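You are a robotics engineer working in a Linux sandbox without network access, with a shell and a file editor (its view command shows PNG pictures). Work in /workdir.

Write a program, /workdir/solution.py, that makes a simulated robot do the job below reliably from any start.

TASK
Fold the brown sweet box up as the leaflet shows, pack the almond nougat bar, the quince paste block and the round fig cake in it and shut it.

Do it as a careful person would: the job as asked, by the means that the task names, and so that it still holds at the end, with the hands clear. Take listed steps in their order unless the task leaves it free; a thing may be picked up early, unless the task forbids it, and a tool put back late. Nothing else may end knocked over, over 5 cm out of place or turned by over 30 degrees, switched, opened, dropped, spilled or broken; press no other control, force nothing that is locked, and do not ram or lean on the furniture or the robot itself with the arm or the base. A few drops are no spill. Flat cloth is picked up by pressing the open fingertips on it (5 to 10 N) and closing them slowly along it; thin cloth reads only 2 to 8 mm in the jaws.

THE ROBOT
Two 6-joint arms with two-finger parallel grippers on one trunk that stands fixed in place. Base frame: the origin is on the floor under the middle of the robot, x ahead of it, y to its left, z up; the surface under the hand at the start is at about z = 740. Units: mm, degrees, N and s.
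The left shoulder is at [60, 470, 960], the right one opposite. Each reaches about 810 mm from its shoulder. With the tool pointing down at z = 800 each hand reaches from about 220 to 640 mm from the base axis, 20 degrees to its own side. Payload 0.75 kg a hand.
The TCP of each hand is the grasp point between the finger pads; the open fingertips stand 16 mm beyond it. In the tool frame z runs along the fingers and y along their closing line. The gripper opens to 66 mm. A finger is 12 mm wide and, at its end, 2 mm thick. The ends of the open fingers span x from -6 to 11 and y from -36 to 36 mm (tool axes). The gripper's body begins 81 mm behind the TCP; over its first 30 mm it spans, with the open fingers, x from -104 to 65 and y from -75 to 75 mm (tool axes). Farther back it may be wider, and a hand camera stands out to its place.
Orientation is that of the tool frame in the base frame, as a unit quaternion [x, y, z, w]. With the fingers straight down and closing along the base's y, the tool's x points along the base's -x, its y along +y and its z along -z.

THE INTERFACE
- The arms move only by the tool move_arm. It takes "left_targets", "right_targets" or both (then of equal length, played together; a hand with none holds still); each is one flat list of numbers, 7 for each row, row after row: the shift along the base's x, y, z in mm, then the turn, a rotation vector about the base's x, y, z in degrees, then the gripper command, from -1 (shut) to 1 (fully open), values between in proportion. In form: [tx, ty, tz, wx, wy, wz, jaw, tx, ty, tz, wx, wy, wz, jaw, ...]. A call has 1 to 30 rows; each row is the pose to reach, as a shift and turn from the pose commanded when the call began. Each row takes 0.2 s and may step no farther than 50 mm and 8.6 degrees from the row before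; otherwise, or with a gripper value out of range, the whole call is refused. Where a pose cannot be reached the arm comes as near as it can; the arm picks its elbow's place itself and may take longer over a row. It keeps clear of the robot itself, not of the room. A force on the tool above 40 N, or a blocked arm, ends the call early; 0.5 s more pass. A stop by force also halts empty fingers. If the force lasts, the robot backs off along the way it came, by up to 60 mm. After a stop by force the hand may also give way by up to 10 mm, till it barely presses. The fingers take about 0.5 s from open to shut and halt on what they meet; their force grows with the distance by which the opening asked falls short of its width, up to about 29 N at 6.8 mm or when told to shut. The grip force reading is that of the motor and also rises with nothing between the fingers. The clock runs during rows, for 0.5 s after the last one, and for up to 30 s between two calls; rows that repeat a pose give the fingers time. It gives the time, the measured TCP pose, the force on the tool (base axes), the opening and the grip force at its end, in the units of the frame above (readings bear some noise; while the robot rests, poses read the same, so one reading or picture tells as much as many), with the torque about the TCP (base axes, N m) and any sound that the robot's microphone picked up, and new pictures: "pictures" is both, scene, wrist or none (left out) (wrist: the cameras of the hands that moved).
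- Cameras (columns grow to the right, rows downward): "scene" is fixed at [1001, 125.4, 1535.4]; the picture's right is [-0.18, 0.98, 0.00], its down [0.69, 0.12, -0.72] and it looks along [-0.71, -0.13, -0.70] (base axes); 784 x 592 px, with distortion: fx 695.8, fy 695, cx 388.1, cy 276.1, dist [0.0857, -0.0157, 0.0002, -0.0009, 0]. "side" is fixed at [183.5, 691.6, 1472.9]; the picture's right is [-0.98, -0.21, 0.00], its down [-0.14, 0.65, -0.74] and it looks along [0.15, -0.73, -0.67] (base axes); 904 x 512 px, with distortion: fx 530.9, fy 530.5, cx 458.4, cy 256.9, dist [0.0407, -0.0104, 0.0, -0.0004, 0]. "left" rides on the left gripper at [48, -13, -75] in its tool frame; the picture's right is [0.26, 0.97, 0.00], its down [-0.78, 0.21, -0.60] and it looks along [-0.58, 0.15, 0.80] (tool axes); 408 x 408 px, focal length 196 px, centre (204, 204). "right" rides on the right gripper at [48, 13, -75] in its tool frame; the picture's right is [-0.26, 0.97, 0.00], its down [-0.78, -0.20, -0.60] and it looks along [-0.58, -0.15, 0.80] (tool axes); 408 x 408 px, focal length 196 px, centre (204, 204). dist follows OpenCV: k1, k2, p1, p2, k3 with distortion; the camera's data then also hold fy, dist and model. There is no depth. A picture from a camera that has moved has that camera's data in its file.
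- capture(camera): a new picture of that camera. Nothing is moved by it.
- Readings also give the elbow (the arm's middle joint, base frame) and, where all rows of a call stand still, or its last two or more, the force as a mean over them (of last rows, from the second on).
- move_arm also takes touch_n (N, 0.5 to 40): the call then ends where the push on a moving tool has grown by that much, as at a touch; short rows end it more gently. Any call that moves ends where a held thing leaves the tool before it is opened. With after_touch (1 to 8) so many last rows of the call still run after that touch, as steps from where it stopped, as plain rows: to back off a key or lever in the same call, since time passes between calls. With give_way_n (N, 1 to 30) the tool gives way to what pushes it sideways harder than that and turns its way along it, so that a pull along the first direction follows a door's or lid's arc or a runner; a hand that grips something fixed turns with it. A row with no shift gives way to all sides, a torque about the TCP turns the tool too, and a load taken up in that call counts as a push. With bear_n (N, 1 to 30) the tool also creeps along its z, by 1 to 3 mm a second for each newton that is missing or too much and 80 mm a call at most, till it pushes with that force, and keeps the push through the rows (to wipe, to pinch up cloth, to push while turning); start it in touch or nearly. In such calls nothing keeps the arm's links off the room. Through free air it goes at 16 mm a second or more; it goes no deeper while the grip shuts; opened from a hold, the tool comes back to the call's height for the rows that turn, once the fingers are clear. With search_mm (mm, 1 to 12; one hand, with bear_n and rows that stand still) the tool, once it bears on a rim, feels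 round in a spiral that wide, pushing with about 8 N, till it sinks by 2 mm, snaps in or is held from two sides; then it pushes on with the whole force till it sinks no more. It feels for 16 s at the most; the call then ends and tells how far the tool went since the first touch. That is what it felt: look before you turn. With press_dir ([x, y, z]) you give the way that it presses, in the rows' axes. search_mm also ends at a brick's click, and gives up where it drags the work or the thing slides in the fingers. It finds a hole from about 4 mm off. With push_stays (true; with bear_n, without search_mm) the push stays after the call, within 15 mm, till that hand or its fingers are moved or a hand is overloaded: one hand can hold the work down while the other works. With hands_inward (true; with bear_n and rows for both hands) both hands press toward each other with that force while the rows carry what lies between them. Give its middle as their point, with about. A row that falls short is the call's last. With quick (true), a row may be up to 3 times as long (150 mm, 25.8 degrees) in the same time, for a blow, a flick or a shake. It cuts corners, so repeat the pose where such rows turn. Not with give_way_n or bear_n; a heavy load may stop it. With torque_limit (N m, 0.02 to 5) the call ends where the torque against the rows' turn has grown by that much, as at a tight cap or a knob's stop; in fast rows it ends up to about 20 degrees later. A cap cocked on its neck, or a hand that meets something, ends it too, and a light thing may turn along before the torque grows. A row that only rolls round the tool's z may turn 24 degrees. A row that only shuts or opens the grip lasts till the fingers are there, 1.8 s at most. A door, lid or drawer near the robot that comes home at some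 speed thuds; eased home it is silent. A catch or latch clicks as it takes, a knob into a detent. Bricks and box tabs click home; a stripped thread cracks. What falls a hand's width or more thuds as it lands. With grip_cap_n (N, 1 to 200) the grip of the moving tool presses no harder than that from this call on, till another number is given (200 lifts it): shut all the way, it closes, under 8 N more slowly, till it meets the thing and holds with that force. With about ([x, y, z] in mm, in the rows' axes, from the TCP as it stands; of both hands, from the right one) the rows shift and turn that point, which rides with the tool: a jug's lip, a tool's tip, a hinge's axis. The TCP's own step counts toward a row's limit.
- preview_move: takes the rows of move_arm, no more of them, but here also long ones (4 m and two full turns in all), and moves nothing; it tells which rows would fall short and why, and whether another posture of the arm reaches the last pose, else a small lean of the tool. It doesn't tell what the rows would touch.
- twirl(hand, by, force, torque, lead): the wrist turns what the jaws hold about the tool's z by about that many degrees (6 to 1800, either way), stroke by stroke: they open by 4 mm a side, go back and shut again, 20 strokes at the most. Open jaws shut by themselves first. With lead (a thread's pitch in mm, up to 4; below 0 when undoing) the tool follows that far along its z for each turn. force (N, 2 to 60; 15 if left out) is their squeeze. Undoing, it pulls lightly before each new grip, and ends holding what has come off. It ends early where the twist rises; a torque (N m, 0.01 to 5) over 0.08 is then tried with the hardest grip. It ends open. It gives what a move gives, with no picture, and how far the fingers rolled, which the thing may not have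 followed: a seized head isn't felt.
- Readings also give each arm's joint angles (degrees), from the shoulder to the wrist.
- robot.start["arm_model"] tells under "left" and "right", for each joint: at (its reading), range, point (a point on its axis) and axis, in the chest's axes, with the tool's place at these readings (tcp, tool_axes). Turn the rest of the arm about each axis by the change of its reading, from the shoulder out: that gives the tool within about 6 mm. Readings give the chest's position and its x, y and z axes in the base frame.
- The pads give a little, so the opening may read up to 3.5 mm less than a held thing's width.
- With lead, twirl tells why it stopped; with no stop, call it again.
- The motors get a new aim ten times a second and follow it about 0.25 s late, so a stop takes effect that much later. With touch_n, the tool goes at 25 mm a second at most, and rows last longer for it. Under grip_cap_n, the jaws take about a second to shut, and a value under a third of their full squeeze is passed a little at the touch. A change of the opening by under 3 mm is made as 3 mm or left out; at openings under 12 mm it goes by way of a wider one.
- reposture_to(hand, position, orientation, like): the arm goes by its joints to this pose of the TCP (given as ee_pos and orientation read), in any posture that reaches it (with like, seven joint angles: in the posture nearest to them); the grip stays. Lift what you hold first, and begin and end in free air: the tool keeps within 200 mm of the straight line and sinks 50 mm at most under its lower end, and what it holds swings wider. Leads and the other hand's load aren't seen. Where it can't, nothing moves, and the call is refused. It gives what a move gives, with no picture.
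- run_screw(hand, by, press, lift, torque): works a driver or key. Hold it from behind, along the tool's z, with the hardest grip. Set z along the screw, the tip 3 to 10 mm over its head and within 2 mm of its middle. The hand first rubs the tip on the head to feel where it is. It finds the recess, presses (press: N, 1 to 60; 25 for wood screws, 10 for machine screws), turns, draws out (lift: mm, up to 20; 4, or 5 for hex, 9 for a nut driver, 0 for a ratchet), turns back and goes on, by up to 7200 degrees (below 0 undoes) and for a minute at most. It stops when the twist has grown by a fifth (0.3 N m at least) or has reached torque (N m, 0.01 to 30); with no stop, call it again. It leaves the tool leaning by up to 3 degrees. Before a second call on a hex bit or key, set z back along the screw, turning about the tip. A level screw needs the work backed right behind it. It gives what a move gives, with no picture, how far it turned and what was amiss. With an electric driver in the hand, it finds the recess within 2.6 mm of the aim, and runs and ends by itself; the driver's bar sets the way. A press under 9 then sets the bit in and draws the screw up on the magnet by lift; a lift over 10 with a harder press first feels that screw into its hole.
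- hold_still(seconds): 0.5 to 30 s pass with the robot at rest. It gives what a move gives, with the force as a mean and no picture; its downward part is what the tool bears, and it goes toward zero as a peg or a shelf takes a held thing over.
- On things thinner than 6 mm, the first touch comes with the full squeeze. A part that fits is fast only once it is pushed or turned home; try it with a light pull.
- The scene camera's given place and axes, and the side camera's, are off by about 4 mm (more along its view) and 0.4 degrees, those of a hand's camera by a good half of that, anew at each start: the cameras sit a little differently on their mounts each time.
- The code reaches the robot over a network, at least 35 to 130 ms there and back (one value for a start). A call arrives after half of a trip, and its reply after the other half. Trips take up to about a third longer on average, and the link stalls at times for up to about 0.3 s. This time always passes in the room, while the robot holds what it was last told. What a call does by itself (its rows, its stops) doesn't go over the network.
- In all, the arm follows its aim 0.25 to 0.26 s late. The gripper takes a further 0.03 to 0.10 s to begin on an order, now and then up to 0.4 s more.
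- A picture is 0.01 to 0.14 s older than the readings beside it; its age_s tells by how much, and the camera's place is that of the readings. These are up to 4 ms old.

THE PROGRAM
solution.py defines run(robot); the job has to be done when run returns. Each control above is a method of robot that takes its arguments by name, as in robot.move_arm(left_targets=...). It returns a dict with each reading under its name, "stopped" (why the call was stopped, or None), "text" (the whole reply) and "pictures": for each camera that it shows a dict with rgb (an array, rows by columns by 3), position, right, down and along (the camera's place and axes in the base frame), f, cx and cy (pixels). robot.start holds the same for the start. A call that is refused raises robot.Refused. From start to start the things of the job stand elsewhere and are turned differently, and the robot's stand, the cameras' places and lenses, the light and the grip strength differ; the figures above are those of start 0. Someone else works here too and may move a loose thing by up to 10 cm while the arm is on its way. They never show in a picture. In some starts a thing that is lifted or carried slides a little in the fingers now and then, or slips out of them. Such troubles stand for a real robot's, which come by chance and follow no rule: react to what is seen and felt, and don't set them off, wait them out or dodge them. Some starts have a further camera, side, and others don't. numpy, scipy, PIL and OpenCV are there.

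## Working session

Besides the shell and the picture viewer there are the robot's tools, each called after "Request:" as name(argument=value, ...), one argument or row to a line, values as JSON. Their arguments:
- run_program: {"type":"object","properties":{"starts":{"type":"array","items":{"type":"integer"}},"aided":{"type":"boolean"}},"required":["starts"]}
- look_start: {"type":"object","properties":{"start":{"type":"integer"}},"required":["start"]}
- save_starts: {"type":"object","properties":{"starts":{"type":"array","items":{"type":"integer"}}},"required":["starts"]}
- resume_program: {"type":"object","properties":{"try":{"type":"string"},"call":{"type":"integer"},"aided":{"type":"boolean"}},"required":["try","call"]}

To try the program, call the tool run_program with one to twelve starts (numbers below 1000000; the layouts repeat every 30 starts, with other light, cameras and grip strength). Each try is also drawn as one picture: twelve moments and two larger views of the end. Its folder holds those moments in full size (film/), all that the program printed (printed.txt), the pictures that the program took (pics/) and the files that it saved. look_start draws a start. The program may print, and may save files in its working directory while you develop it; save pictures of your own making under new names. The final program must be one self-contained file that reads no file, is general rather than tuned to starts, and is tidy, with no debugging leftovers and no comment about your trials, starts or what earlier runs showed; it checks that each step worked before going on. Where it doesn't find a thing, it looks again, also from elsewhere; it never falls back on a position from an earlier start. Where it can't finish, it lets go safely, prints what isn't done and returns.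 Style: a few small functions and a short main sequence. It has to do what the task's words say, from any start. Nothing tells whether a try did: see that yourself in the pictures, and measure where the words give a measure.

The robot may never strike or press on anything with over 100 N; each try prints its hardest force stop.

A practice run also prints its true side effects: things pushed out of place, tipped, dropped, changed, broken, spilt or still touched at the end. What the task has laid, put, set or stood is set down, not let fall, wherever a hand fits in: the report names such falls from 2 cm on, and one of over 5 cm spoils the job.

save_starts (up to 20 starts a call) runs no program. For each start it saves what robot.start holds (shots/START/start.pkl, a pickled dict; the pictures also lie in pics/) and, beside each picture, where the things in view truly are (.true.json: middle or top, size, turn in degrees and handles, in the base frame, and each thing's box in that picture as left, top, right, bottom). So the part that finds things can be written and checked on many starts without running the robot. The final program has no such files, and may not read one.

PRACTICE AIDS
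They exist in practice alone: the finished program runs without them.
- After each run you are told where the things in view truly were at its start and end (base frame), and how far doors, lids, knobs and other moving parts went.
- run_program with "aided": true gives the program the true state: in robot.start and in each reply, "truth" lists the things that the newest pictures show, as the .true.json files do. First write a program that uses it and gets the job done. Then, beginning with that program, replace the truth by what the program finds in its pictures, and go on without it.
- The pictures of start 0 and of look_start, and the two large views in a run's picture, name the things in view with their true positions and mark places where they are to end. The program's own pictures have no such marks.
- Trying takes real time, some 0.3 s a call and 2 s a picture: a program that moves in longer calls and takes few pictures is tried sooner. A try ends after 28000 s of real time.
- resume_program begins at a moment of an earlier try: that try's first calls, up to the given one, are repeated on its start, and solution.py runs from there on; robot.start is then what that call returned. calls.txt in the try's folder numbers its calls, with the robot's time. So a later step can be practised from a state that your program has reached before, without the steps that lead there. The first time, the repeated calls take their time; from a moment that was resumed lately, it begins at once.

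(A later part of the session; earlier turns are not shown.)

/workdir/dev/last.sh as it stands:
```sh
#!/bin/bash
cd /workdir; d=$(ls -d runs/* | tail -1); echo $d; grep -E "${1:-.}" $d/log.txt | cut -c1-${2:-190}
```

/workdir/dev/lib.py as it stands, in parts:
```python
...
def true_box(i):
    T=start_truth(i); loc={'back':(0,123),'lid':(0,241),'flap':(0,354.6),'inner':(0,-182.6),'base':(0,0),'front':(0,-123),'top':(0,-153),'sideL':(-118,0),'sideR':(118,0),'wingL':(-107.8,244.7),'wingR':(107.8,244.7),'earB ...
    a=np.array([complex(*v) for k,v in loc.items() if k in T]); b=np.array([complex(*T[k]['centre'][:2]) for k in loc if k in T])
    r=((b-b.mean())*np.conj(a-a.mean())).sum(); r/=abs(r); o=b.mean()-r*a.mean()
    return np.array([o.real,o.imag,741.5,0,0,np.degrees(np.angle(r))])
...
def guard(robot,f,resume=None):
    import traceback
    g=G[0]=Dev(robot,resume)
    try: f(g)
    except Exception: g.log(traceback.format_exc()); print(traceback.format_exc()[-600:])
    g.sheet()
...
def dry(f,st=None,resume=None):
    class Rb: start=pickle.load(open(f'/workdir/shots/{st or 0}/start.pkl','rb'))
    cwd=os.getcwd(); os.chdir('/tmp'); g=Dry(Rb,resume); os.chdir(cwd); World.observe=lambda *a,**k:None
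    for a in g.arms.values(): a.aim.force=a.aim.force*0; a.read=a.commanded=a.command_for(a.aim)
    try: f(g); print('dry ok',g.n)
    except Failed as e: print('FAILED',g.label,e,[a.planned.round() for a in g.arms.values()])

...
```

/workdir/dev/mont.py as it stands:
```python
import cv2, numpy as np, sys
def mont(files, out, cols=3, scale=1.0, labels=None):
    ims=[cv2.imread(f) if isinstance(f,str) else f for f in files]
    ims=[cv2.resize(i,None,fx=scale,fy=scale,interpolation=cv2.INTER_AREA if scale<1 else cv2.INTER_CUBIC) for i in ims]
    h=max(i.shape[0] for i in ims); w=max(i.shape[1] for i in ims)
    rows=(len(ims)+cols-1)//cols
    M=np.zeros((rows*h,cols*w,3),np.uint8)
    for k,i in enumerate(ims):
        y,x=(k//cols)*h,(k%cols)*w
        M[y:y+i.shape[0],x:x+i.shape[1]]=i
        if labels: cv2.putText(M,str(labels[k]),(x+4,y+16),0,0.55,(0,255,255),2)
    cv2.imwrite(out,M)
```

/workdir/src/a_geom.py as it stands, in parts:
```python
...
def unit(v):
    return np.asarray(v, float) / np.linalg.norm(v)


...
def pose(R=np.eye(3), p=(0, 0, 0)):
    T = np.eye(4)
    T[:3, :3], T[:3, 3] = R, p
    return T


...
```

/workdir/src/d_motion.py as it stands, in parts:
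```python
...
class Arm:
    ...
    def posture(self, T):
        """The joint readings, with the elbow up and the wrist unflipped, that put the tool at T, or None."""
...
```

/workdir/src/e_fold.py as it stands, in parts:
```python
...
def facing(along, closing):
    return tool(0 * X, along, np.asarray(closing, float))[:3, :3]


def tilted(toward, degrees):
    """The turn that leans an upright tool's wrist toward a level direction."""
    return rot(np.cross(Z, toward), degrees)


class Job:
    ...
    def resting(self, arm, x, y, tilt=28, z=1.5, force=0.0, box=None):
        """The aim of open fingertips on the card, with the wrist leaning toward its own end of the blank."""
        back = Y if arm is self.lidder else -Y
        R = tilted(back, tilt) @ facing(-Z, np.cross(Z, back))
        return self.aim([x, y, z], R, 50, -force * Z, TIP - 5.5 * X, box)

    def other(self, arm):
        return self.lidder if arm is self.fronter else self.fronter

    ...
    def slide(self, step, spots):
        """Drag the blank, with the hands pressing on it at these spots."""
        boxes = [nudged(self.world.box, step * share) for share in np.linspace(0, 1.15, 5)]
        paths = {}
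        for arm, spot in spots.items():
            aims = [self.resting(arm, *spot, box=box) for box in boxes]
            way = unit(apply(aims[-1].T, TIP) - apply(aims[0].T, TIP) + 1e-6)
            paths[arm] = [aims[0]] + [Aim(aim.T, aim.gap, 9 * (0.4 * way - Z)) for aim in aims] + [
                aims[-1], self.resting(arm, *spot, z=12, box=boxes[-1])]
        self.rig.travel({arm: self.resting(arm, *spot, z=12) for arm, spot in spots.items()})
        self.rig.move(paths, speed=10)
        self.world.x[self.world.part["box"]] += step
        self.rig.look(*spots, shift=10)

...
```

```bash
cd /workdir && cat src/f_pack.py src/g_main.py; cat dev/t_dry.py dev/ev.sh
```

```text
# ------------------------------------------------------------------ the sweets

BODY = np.array([(x, side * y, z) for side in (1, -1) for x, y, z in (
    (-36, 76, -76), (22, 76, -76), (-110, 22, -88), (-110, 22, -135), (60, 23, -72), (-33, 62, -42), (28, 62, -42))])
STAND = 210, 858  # the gripper's body keeps beyond this x or above this z
VIEWPOINTS = [(400, 260, 1000, 90), (400, 330, 1000, -90), (380, 400, 1020, 0), (340, 150, 1040, 30)]


class Packer:
    """Finds the sweets and moves them."""

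    def __init__(self, rig):
        self.rig, self.world, self.table = rig, rig.world, None
        self.sweets = [
            Sweet("round fig cake", (54, 54, 22), [0, -1, -1, 0.3, -1, 1.5], 4, (-28, 47)),
            Sweet("quince paste block", (75, 48, 22), [0, -1, -1, 0, 1, -1], 5.5, (-30, -33)),
            Sweet("almond nougat bar", (115, 42, 20), [0, -1, -1, 1, -1, -1], 5.5, (34, 0)),
        ]

    def overlook(self, x, y, z, turn):
        """New pictures from all cameras, with the hands high over their halves of the table."""
        arms = self.rig.arms.values()
        self.rig.travel({arm: Aim(pose(rot(Z, arm.side * turn) @ DOWN, [x, arm.side * y, z]), OPEN) for arm in arms})
        return self.rig.views(*arms)

    def spot(self, sweet, views):
        """Search both halves of the table for a sweet; tells whether it was found."""
        sweet.middle, sweet.yaw, fit = max((
            sweet.search(self.world, [view for view in views if view.name in self.rig.fixed + [arm.hand]], [480, arm.side * 360], 360)
            for arm in self.rig.arms.values()), key=lambda found: found[2])
        return fit > 0.55

    def seek(self, sweet):
        if not any(self.spot(sweet, self.overlook(*viewpoint)) for viewpoint in VIEWPOINTS[::-1]):
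            raise Failed(f"the {sweet.name} is not to be seen")

    def survey(self):
        views = [view for viewpoint in VIEWPOINTS[:3] for view in self.overlook(*viewpoint)]
        for sweet in self.sweets:
            if not self.spot(sweet, views):
                self.seek(sweet)
        self.table = Tabletop(self.world, [view for view in views if view.name in HANDS], self.sweets)

    def reaches(self, arm, T):
        body = apply(T, BODY)
        if ((body[:, 0] < STAND[0]) & (body[:, 2] < STAND[1])).any() or body[:, 2].min() < TABLE + 12:
            return False
        postures = (arm.posture(pose(p=up * Z) @ T) for up in (0, 75))
        return all(q is not None and arm.chain.margin(q) > 3 and q[4] > 12 for q in postures)

    def grasp(self, sweet, ends):
        """The hand, and its most upright poses that take a sweet from where it lies to one of these ends."""
        turns = [(turn, 0) for turn in range(0, 360, 30)] if sweet.round else product((0, 180), (0, 20, -20))
        options = []
        for (turn, askew), lean, tilt, off in product(turns, range(-45, 46, 15), (0, 10, -10), (0,) if sweet.round else (0, 14, -14)):
            R = rot(Y, lean) @ rot(X, tilt) @ DOWN
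            grip = pose(R, [off, 0, 1.5 + 0.4 * abs(tilt)] - R @ (TIP - 7 * Z))
            start = sweet.pose @ pose(rot(Z, turn + askew))
            for end in ends(start):
                body = np.vstack([apply(T @ grip, BODY) for T in (start, end)])
                clash = max(0, (self.table.depth[self.table.cells(body)] - 0.15 * (body[:, 2] - TABLE)).max())
                cost = abs(lean) + 2.5 * abs(tilt) + 2 * abs(askew) + 2 * abs(off) + 3 * clash - 2 * start[:3, 0] @ end[:3, 0]
                options.append((cost, start @ grip, end @ grip))
        arm = self.rig.arms["left" if sweet.middle[1] > 0 else "right"]
        for _, start, end in sorted(options, key=lambda option: option[0]):
            if self.reaches(arm, start) and self.reaches(arm, end):
                return arm, start, end
        raise Failed(f"the {sweet.name} is out of reach")

    def take(self, sweet, ends):
        """Hover over a sweet till it is seen right under the hand, and grip it; gives the hand and its end pose."""
        for _ in range(5):
            arm, start, _ = self.grasp(sweet, ends)
            self.rig.travel({arm: Aim(pose(p=70 * Z) @ start, OPEN)})
            was = sweet.middle
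            sweet.middle, sweet.yaw, fit = sweet.search(self.world, [self.rig.view(arm.hand)], was, 120)
            if fit < 0.5:
                self.seek(sweet)
            elif np.linalg.norm(sweet.middle - was) < 15:
                arm, start, end = self.grasp(sweet, ends)
                self.rig.travel({arm: Aim(pose(p=30 * Z) @ start, OPEN)}, 70)
                self.rig.go(arm, start, speed=8)
                self.rig.go(arm, start, 0, rest=9, grip_cap_n=sweet.grip)
                if abs(arm.width - sweet.width + 2) < 7:
                    return arm, end
                self.rig.go(arm, start, OPEN, rest=3)
        raise Failed(f"the {sweet.name} could not be gripped")

    def carry(self, sweet, ends, height):
        """Move a sweet, keeping it low till it nears the box, and set it down."""
        arm, end = self.take(sweet, ends)
        low = pose(p=28 * Z) @ arm.aim.T
        self.rig.go(arm, low, speed=8)
        way = [pose(p=share * (end - low)[:3, 3] * [1, 1, 0]) @ low for share in np.linspace(0, 1, 20)]
        card = cv2.convexHull(np.float32(np.vstack(outlines(self.world.frames))[:, :2]))
        clear = takewhile(lambda T: cv2.pointPolygonTest(card, T[:2, 3].tolist(), True) < -85 and self.reaches(arm, T), way)
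        self.rig.travel({arm: Aim([low, *clear][-1], 0)}, 0)
        self.rig.travel({arm: Aim(pose(p=25 * Z) @ end, 0)}, height)
        self.rig.go(arm, pose(p=-Z) @ end, speed=6, rest=1)
        if arm.width < sweet.width - 9:
            raise Failed(f"the {sweet.name} slipped out")
        self.rig.go(arm, arm.aim.T, min(sweet.width + 12, OPEN), rest=3)
        self.rig.go(arm, pose(p=70 * Z) @ end, speed=12, grip_cap_n=200)
        self.rig.go(arm, arm.aim.T, OPEN, rest=1)
        sweet.middle, sweet.yaw, fit = sweet.search(self.world, [self.rig.view(arm.hand)], end[:3, 3], 60)

    def set_aside(self, sweet):
        """Move a sweet out of the strip in which the blank is worked, to where it is easy to reach."""
        def spare(points):
            x, y = points[..., 0], points[..., 1]
            lidward = y * np.sign(self.world.box[0, 0])
            apart = np.max([-365 - lidward, lidward - 425, x - 570, np.minimum(x - 480, lidward - 340)], 0) - sweet.radius
            return np.min([apart, 560 - np.hypot(x - 60, np.abs(y) - 470), x - 265], 0)

        if spare(sweet.middle) > -10:
            return
        points = np.stack(np.meshgrid(range(200, 700, 10), range(-700, 700, 10), sweet.middle[2:]), -1).reshape(-1, 3)
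        points = points[points[:, 1] * sweet.middle[1] > 0]
        room = np.min([spare(points), self.table.room[self.table.cells(points)] - sweet.radius - 20] + [
            np.linalg.norm(points - other.middle, axis=1) - other.radius - sweet.radius - 15
            for other in self.sweets if other is not sweet], 0)
        goal = points[np.argmax(10 * np.minimum(room, 10) - np.linalg.norm(points - sweet.middle, axis=1))]
        self.carry(sweet, lambda start: [pose(rot(Z, turn) @ start[:3, :3], goal) for turn in (0, 60, -60)], 33)

    def pack(self, sweet):
        self.rig.park()
        self.rig.look()
        box = self.world.box
        turn = rot(Z, self.world["box"][5] + (0 if box[0, 0] > 0 else 180))
        goal = apply(box, [0, 3, (CARD + sweet.height) / 2]) + turn @ sweet.spot
        self.carry(sweet, lambda start: [pose(turn @ rot(Z, across), goal) for across in (90, -90)], 72)
        if np.linalg.norm(sweet.middle - goal) > 14:
            raise Failed(f"the {sweet.name} is not in its place")


# ------------------------------------------------------------------ the job


def steps(rig, packer):
    """The job's steps in their order: what each does, its function and its arguments."""
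    yield "finding the blank", rig.find_blank
    yield "finding the sweets", packer.survey
    for sweet in packer.sweets:
        yield f"setting the {sweet.name} aside", packer.set_aside, sweet
    job = Job(rig, packer.table)
    yield "raising the far side wall", job.side_wall, 1
    yield "raising the near side wall", job.side_wall, -1
    yield "turning in the front ears", job.ears, -1
    yield "turning in the back ears", job.ears, 1
    yield "raising the front wall", job.front_wall
    yield "rolling in the inner wall", job.inner_wall
    yield "raising the back wall", job.back_wall
    yield "folding the far wing", job.wing, 1
    yield "folding the near wing", job.wing, -1
    yield "folding the flap", job.flap
    yield "bringing the box between the hands", job.place, 362, 0, 0, (0, -20, 20), (0, 260, 20)
    for sweet in packer.sweets:
        yield f"packing the {sweet.name}", packer.pack, sweet
    yield "raising the lid", job.lift_lid
    yield "shutting the lid", job.shut
import sys; sys.path.insert(0,'/workdir/dev')
from lib import *
import warnings; warnings.simplefilter("ignore")
off=eval(sys.argv[1])
for i in sys.argv[2:]: dry_all(int(i),off[:2],*off[2:])
#!/bin/bash
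# usage: ev.sh [extra grep pattern] [folds to hide] [width]
bash /workdir/dev/last.sh "LOOK|SNAP|MARK|RES|Error|Fail|reach|heard|stop${1:+|$1}" 400 | sed "s/'//g; s/\.0,/,/g; s/\(${2:-earF.\|front\|inner\|earBL}\)\(: \|=\)[-0-9.\/?]*,\? \?//g; s/ t=[^]]*\]//" | cut -c1-${3:-200}
```

```bash
cd /workdir && sed -i 's/def place(j,x,y,\*a,_p=Job.__dict__.get(._p.) or Job.place): Job._p=_p; _p(j,x+off\[0\],y+off\[1\],\*a)/def place(j,x,y,*a,_p=Job.__dict__.get("_p") or Job.place,**k): Job._p=_p; _p(j,x+off[0],y+off[1],*a,**k)/' dev/lib.py && grep -n "def place" dev/lib.py && (time python dev/t_dry.py 0,0,5 $(seq 0 14) > /tmp/d1.txt 2>&1 &  python dev/t_dry.py 0,0,5 $(seq 15 29) > /tmp/d2.txt 2>&1; wait) 2>&1 | tail -3; cat /tmp/d1.txt /tmp/d2.txt | grep -v "^$" | cut -c1-220 | head -90
```

```text
220:    def place(j,x,y,*a,_p=Job.__dict__.get("_p") or Job.place,**k): Job._p=_p; _p(j,x+off[0],y+off[1],*a,**k)
real	2m8.288s
user	2m6.417s
sys	0m0.451s
== 0 edge 134.0 154.0;  fig [471. 348.]->[520. 380.];  paste [ 409. -382.]->[ 410. -420.];  nougat [ 261. -377.]->[ 280. -440.] lean 15 t0.1;dry ok 117
== 1 edge 170.0 162.0;  fig [339. 373.]->[340. 470.];  paste [ 528. -368.]->[ 530. -420.];dry 82 raising the far side wall r [   3. -143.   19.] q [26. 42. 89. 34. 58. 61.] {'llim': 4}
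dry ok 105
== 2 edge 118.0 138.0;dry ok 78
== 3 edge 162.0 174.0;  fig [386. 429.]->[390. 470.];  nougat [ 228. -322.]->[ 450. -440.] lean 30 t0.1;dry ok 105
== 4 edge 142.0 162.0;  fig [378. 326.]->[380. 470.];dry ok 92
== 5 edge 186.0 174.0;  fig [394. 382.]->[390. 470.];  paste [ 673. -253.]->[ 600. -420.] lean 30 t1.1;  nougat [ 388. -320.]->[ 390. -440.];dry ok 119
== 6 edge 174.0 182.0;  nougat [ 253. -414.]->[ 280. -440.] lean 30 t0.1;dry ok 91
== 7 edge 146.0 170.0;  fig [659. 297.]->[600. 380.] lean 15 t0.9;dry ok 91
== 8 edge 194.0 182.0;  fig [430. 379.]->[520. 380.];  paste [ 764. -363.]->[ 600. -570.] lean 46 t17.3;FAILED raising the far side wall the left hand has no way to [339.  39. 770.] [array([  11.,   32.,   88.,   -0.,   
== 9 edge 202.0 206.0;  fig [516. 361.]->[520. 410.];  nougat [ 319. -450.]->[ 320. -500.];dry ok 105
== 10 edge 178.0 178.0;dry 58 setting the round fig cake aside l [175. 429.  11.] q [ 20.  66.  36.  -0.  77. -74.] {'llim': 4}
dry 59 setting the round fig cake aside l [175. 429.  11.] q [ 20.  66.  36.  -0.  77. -74.] {'llim': 4}
  fig [618. 276.]->[600. 380.];dry ok 92
== 11 edge 194.0 170.0;dry 58 setting the quince paste block aside r [ 104. -289.   13.] q [23. 66. 37. -7. 62. 25.] {'rlim': 4}
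dry 59 setting the quince paste block aside r [ 104. -289.   13.] q [23. 66. 37. -7. 62. 25.] {'rlim': 4}
  paste [ 658. -247.]->[ 600. -420.] lean 15 t0.2;  nougat [ 421. -295.]->[ 420. -440.];dry ok 105
== 12 edge 198.0 186.0;  fig [349. 408.]->[350. 470.];  paste [ 580. -291.]->[ 580. -420.];dry ok 104
== 13 edge 186.0 194.0;  nougat [ 281. -367.]->[ 280. -440.];dry ok 91
== 14 edge 186.0 186.0;  fig [459. 424.]->[460. 470.];  paste [ 490. -277.]->[ 380. -420.];  nougat [ 507. -387.]->[ 510. -440.];dry ok 119
== 15 edge 118.0 122.0;  paste [ 643. -291.]->[ 600. -420.] lean 15 t0.2;dry ok 91
== 16 edge 150.0 178.0;  fig [437. 283.]->[520. 380.];  nougat [ 267. -412.]->[ 390. -440.] lean 15 t0.1;dry ok 105
== 17 edge 218.0 214.0;  fig [446. 367.]->[520. 380.];  paste [ 650. -253.]->[ 610. -340.] lean 15 t0.2;dry ok 105
== 18 edge 166.0 170.0;  fig [483. 401.]->[520. 400.];  paste [ 574. -384.]->[ 570. -420.];  nougat [ 337. -318.]->[ 340. -440.];dry ok 117
== 19 edge 210.0 226.0;  fig [399. 275.]->[520. 380.];dry ok 91
== 20 edge 214.0 202.0;  paste [ 612. -188.]->[ 600. -420.] lean 15 t0.2;  nougat [ 432. -392.]->[ 430. -440.];dry ok 104
== 21 edge 214.0 202.0;  paste [ 371. -318.]->[ 370. -420.];  nougat [ 517. -385.]->[ 520. -440.];dry ok 104
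== 22 edge 194.0 218.0;  fig [650. 310.]->[600. 380.] lean 15 t0.9;dry ok 93
== 23 edge 214.0 178.0;  nougat [ 489. -357.]->[ 490. -440.];dry ok 92
== 24 edge 174.0 174.0;  fig [497. 317.]->[520. 380.];dry ok 92
== 25 edge 182.0 170.0;  paste [ 608. -306.]->[ 600. -420.];  nougat [ 350. -329.]->[ 350. -440.];dry 82 raising the far side wall r [   5. -143.   22.] q [22. 63. 45. 26. 83. 62.] {'llim': 5}
FAILED raising the far side wall the left hand cannot reach [332. 111. 759.] [array([  54.,   32.,  109.,   -3.,   24., -173.]), array([20., 48., 79., 31., 63., 62.])]
== 26 edge 174.0 190.0;  paste [ 284. -319.]->[ 400. -420.] lean 15 t0.1;dry ok 91
== 27 edge 186.0 174.0;  fig [318. 377.]->[320. 470.];  paste [ 594. -286.]->[ 590. -420.];  nougat [ 407. -415.]->[ 410. -440.];dry ok 118
== 28 edge 194.0 190.0;  fig [292. 396.]->[290. 470.];  paste [ 564. -326.]->[ 560. -420.];  nougat [ 391. -394.]->[ 390. -440.];dry ok 118
== 29 edge 234.0 226.0;  fig [481. 398.]->[520. 400.];  paste [ 381. -340.]->[ 380. -420.];dry 85 setting the almond nougat bar aside r [ 142. -297.   15.] q [ 18.  66.  35.  -3.  68. 106.] {'rlim': 4}
dry 86 setting the almond nougat bar aside r [ 142. -297.   15.] q [ 18.  66.  35.  -3.  68. 106.] {'rlim': 4}
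  nougat [ 660. -283.]->[ 600. -440.] lean 10 t0.3;dry 95 raising the far side wall r [   4. -143.   19.] q [20. 44. 85. 32. 61. 60.] {'llim': 5}
dry ok 118
```

```bash
cd /workdir && python - <<'E'
import re
p='src/e_fold.py'; s=open(p).read()
s=s.replace('''        back = Y if arm is self.lidder else -Y
        R = tilted(back, tilt) @ facing(-Z, np.cross(Z, back))
''','''        back = Y if arm is self.lidder else -Y
        if box is not None:
            askew = arm.side * self.sense * box[1, 0]
            back = unit(back + (askew - np.clip(askew, -0.25, 0.25)) * X)
        R = tilted(back, tilt) @ facing(-Z, np.cross(Z, back))
''')
open(p,'w').write(s)
E
(python dev/t_dry.py 0,0,5 8 > /tmp/d1.txt 2>&1 &  python dev/t_dry.py 0,0,5 25 9 > /tmp/d2.txt 2>&1; wait); cat /tmp/d1.txt /tmp/d2.txt | grep -v "^$" | cut -c1-320; python -c "
import sys; sys.path.insert(0,'dev')
from lib import *
for i in (8,25,9): print(true_box(i))"
```

```text
== 8 edge 194.0 182.0;  fig [430. 379.]->[520. 380.];  paste [ 764. -363.]->[ 600. -570.] lean 46 t16.8;FAILED raising the far side wall the left hand has no way to [339.  39. 770.] [array([  11.,   32.,   88.,   -0.,   60., -100.]), array([ -20.,   32.,  102.,   77.,   27., -113.])]
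== 25 edge 182.0 170.0;  paste [ 608. -306.]->[ 600. -420.];  nougat [ 350. -329.]->[ 350. -440.];dry 82 raising the far side wall r [   5. -143.   22.] q [22. 63. 45. 26. 83. 62.] {'llim': 5}
FAILED raising the far side wall the left hand cannot reach [325. 109. 767.] [array([  55.,   30.,  109.,   -5.,   26., -168.]), array([21., 55., 65., 32., 63., 76.])]
== 9 edge 202.0 206.0;  fig [516. 361.]->[520. 410.];  nougat [ 319. -450.]->[ 320. -500.];dry ok 105
[ 446.3 -136.9  741.5    0.     0.    31.2]
[428.2 -76.9 741.5   0.    0.   43.1]
[444.5  34.7 741.5   0.    0.  155.2]
```

```bash
cd /workdir && python - <<'E'
p='src/e_fold.py'; s=open(p).read()
s=s.replace('''            askew = arm.side * self.sense * box[1, 0]
            back = unit(back + (askew - np.clip(askew, -0.25, 0.25)) * X)
''','''            back = rot(Z, -np.degrees(np.arcsin(max(box[1, 0], 0)))) @ back
''')
open(p,'w').write(s)
E
(python dev/t_dry.py 0,0,5 8 > /tmp/d1.txt 2>&1 &  python dev/t_dry.py 0,0,6 25 9 1 > /tmp/d2.txt 2>&1; wait); cat /tmp/d1.txt /tmp/d2.txt | grep -v "^$" | cut -c1-320; cat > solution.py <<'E'
import sys; sys.path.insert(0,'/workdir/dev')
from lib import *
def run(robot): guard(robot, pipeline)
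E
```

```text
== 8 edge 194.0 182.0;  fig [430. 379.]->[520. 380.];  paste [ 764. -363.]->[ 600. -570.] lean 46 t14.4;FAILED raising the far side wall the left hand has no way to [339.  39. 770.] [array([  11.,   32.,   88.,   -0.,   60., -100.]), array([ -20.,   32.,  102.,   77.,   27., -113.])]
== 25 edge 182.0 170.0;  paste [ 608. -306.]->[ 600. -420.];  nougat [ 350. -329.]->[ 350. -440.];dry 82 raising the far side wall r [   5. -143.   22.] q [22. 63. 45. 26. 83. 62.] {'llim': 5}
FAILED raising the far side wall the left hand cannot reach [325. 109. 768.] [array([  55.,   30.,  109.,   -5.,   26., -168.]), array([21., 49., 78., 36., 48., 88.])]
== 9 edge 202.0 206.0;  fig [516. 361.]->[520. 410.];  nougat [ 319. -450.]->[ 320. -500.];dry ok 131
== 1 edge 170.0 162.0;  fig [339. 373.]->[340. 470.];  paste [ 528. -368.]->[ 530. -420.];dry 82 raising the far side wall r [   3. -143.   19.] q [26. 42. 89. 34. 58. 61.] {'llim': 4}
dry ok 130
```

```bash
cd /workdir && cat > /tmp/t.py <<'E'
import sys; sys.path.insert(0,'/workdir/dev')
from lib import *
def f(g):
    a=g.L; print(a.chain.limits)
    for p in ([339,39,755],[325,109,755],[355,90,755],[300,60,755],[400,20,755]):
      for tilt in (15,28):
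        o=[]
        for yaw in (-20,0,20,40):
            back=rot(Z,yaw)@Y
            R=tilted(back,tilt)@facing(-Z,np.cross(Z,back))
            for z in (0,70):
                q=a.posture(pose(R,np.array(p)+z*Z))
                o.append(None if q is None else tuple(q[[0,3,4,5]].round().astype(int).tolist()))
        print(p,tilt,o)
dry(f,8)
E
python /tmp/t.py
```

```text
[[-175.  175.]
 [-104.   70.]
 [   2.  178.]
 [-175.  175.]
 [-105.  126.]
 [-175.  175.]]
[339, 39, 755] 15 [(52, 18, 45, 110), (52, 16, 53, 113), (54, 15, 38, 133), (54, 12, 47, 136), (56, 7, 34, 161), (56, 5, 43, 162), (58, -4, 33, -169), (58, -3, 42, -170)]
[339, 39, 755] 28 [(48, 41, 40, 87), (48, 35, 46, 95), (50, 43, 26, 104), (50, 33, 34, 116), (54, 30, 15, 137), (54, 19, 23, 149), (59, -19, 12, -154), (59, -11, 22, -162)]
[325, 109, 755] 15 [(48, 22, 37, 100), (48, 19, 46, 106), (49, 20, 30, 123), (49, 15, 40, 128), (52, 11, 25, 152), (52, 8, 35, 156), (54, -3, 23, -173), (54, -2, 34, -174)]
[325, 109, 755] 28 [(43, 48, 36, 73), (43, 40, 43, 84), (45, 58, 23, 83), (45, 41, 30, 102), (50, 64, 11, 98), (50, 31, 18, 132), (55, -41, 3, -135), (55, -9, 14, -167)]
[355, 90, 755] 15 [(47, 20, 42, 102), (47, 17, 51, 106), (48, 18, 35, 124), (48, 14, 44, 128), (50, 10, 30, 152), (50, 8, 39, 154), None, None]
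[355, 90, 755] 28 [(42, 43, 40, 78), (42, 37, 47, 87), (44, 49, 26, 91), (44, 38, 34, 105), (48, 47, 14, 114), (48, 28, 22, 134), (53, -11, 7, -167), (53, -4, 17, -174)]
[300, 60, 755] 15 [(55, 20, 38, 109), (55, 17, 47, 114), (56, 16, 32, 133), (56, 13, 41, 137), (58, 6, 28, 163), (58, 5, 38, 165), (61, -6, 28, -164), (61, -5, 37, -166)]
[300, 60, 755] 28 [(50, 47, 34, 82), (50, 38, 41, 92), (53, 52, 21, 96), (53, 37, 28, 113), (57, 41, 9, 128), (57, 19, 19, 150), (62, -40, 9, -130), (62, -18, 18, -152)]
[400, 20, 755] 15 [(48, 16, 55, 110), (48, 15, 63, 112), (50, 13, 47, 131), (50, 12, 55, 134), (51, 7, 42, 157), (51, 6, 51, 158), None, None]
[400, 20, 755] 28 [(44, 35, 49, 92), (44, 31, 55, 98), (46, 35, 35, 110), (46, 29, 42, 117), (50, 24, 23, 139), (50, 18, 31, 146), (54, -5, 19, -172), (54, -4, 28, -174)]
dry ok 0
```

```bash
cd /workdir && sed -i 's/self.rig.travel({arm: self.resting(arm, \*spot, z=12) for arm, spot in spots.items()})/self.rig.travel({arm: self.resting(arm, *spot, z=12, box=boxes[0]) for arm, spot in spots.items()})/' src/e_fold.py && (python dev/t_dry.py 0,0,5 8 > /tmp/d1.txt 2>&1 &  python dev/t_dry.py 0,0,6 25 9 1 > /tmp/d2.txt 2>&1; wait); cat /tmp/d1.txt /tmp/d2.txt | grep -v "^$" | cut -c1-320
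```

```text
== 8 edge 194.0 182.0;  fig [430. 379.]->[520. 380.];  paste [ 764. -363.]->[ 600. -570.] lean 46 t16.3;dry ok 105
== 25 edge 182.0 170.0;  paste [ 608. -306.]->[ 600. -420.];  nougat [ 350. -329.]->[ 350. -440.];dry ok 129
== 9 edge 202.0 206.0;  fig [516. 361.]->[520. 410.];  nougat [ 319. -450.]->[ 320. -500.];dry ok 130
== 1 edge 170.0 162.0;  fig [339. 373.]->[340. 470.];  paste [ 528. -368.]->[ 530. -420.];dry ok 129
```

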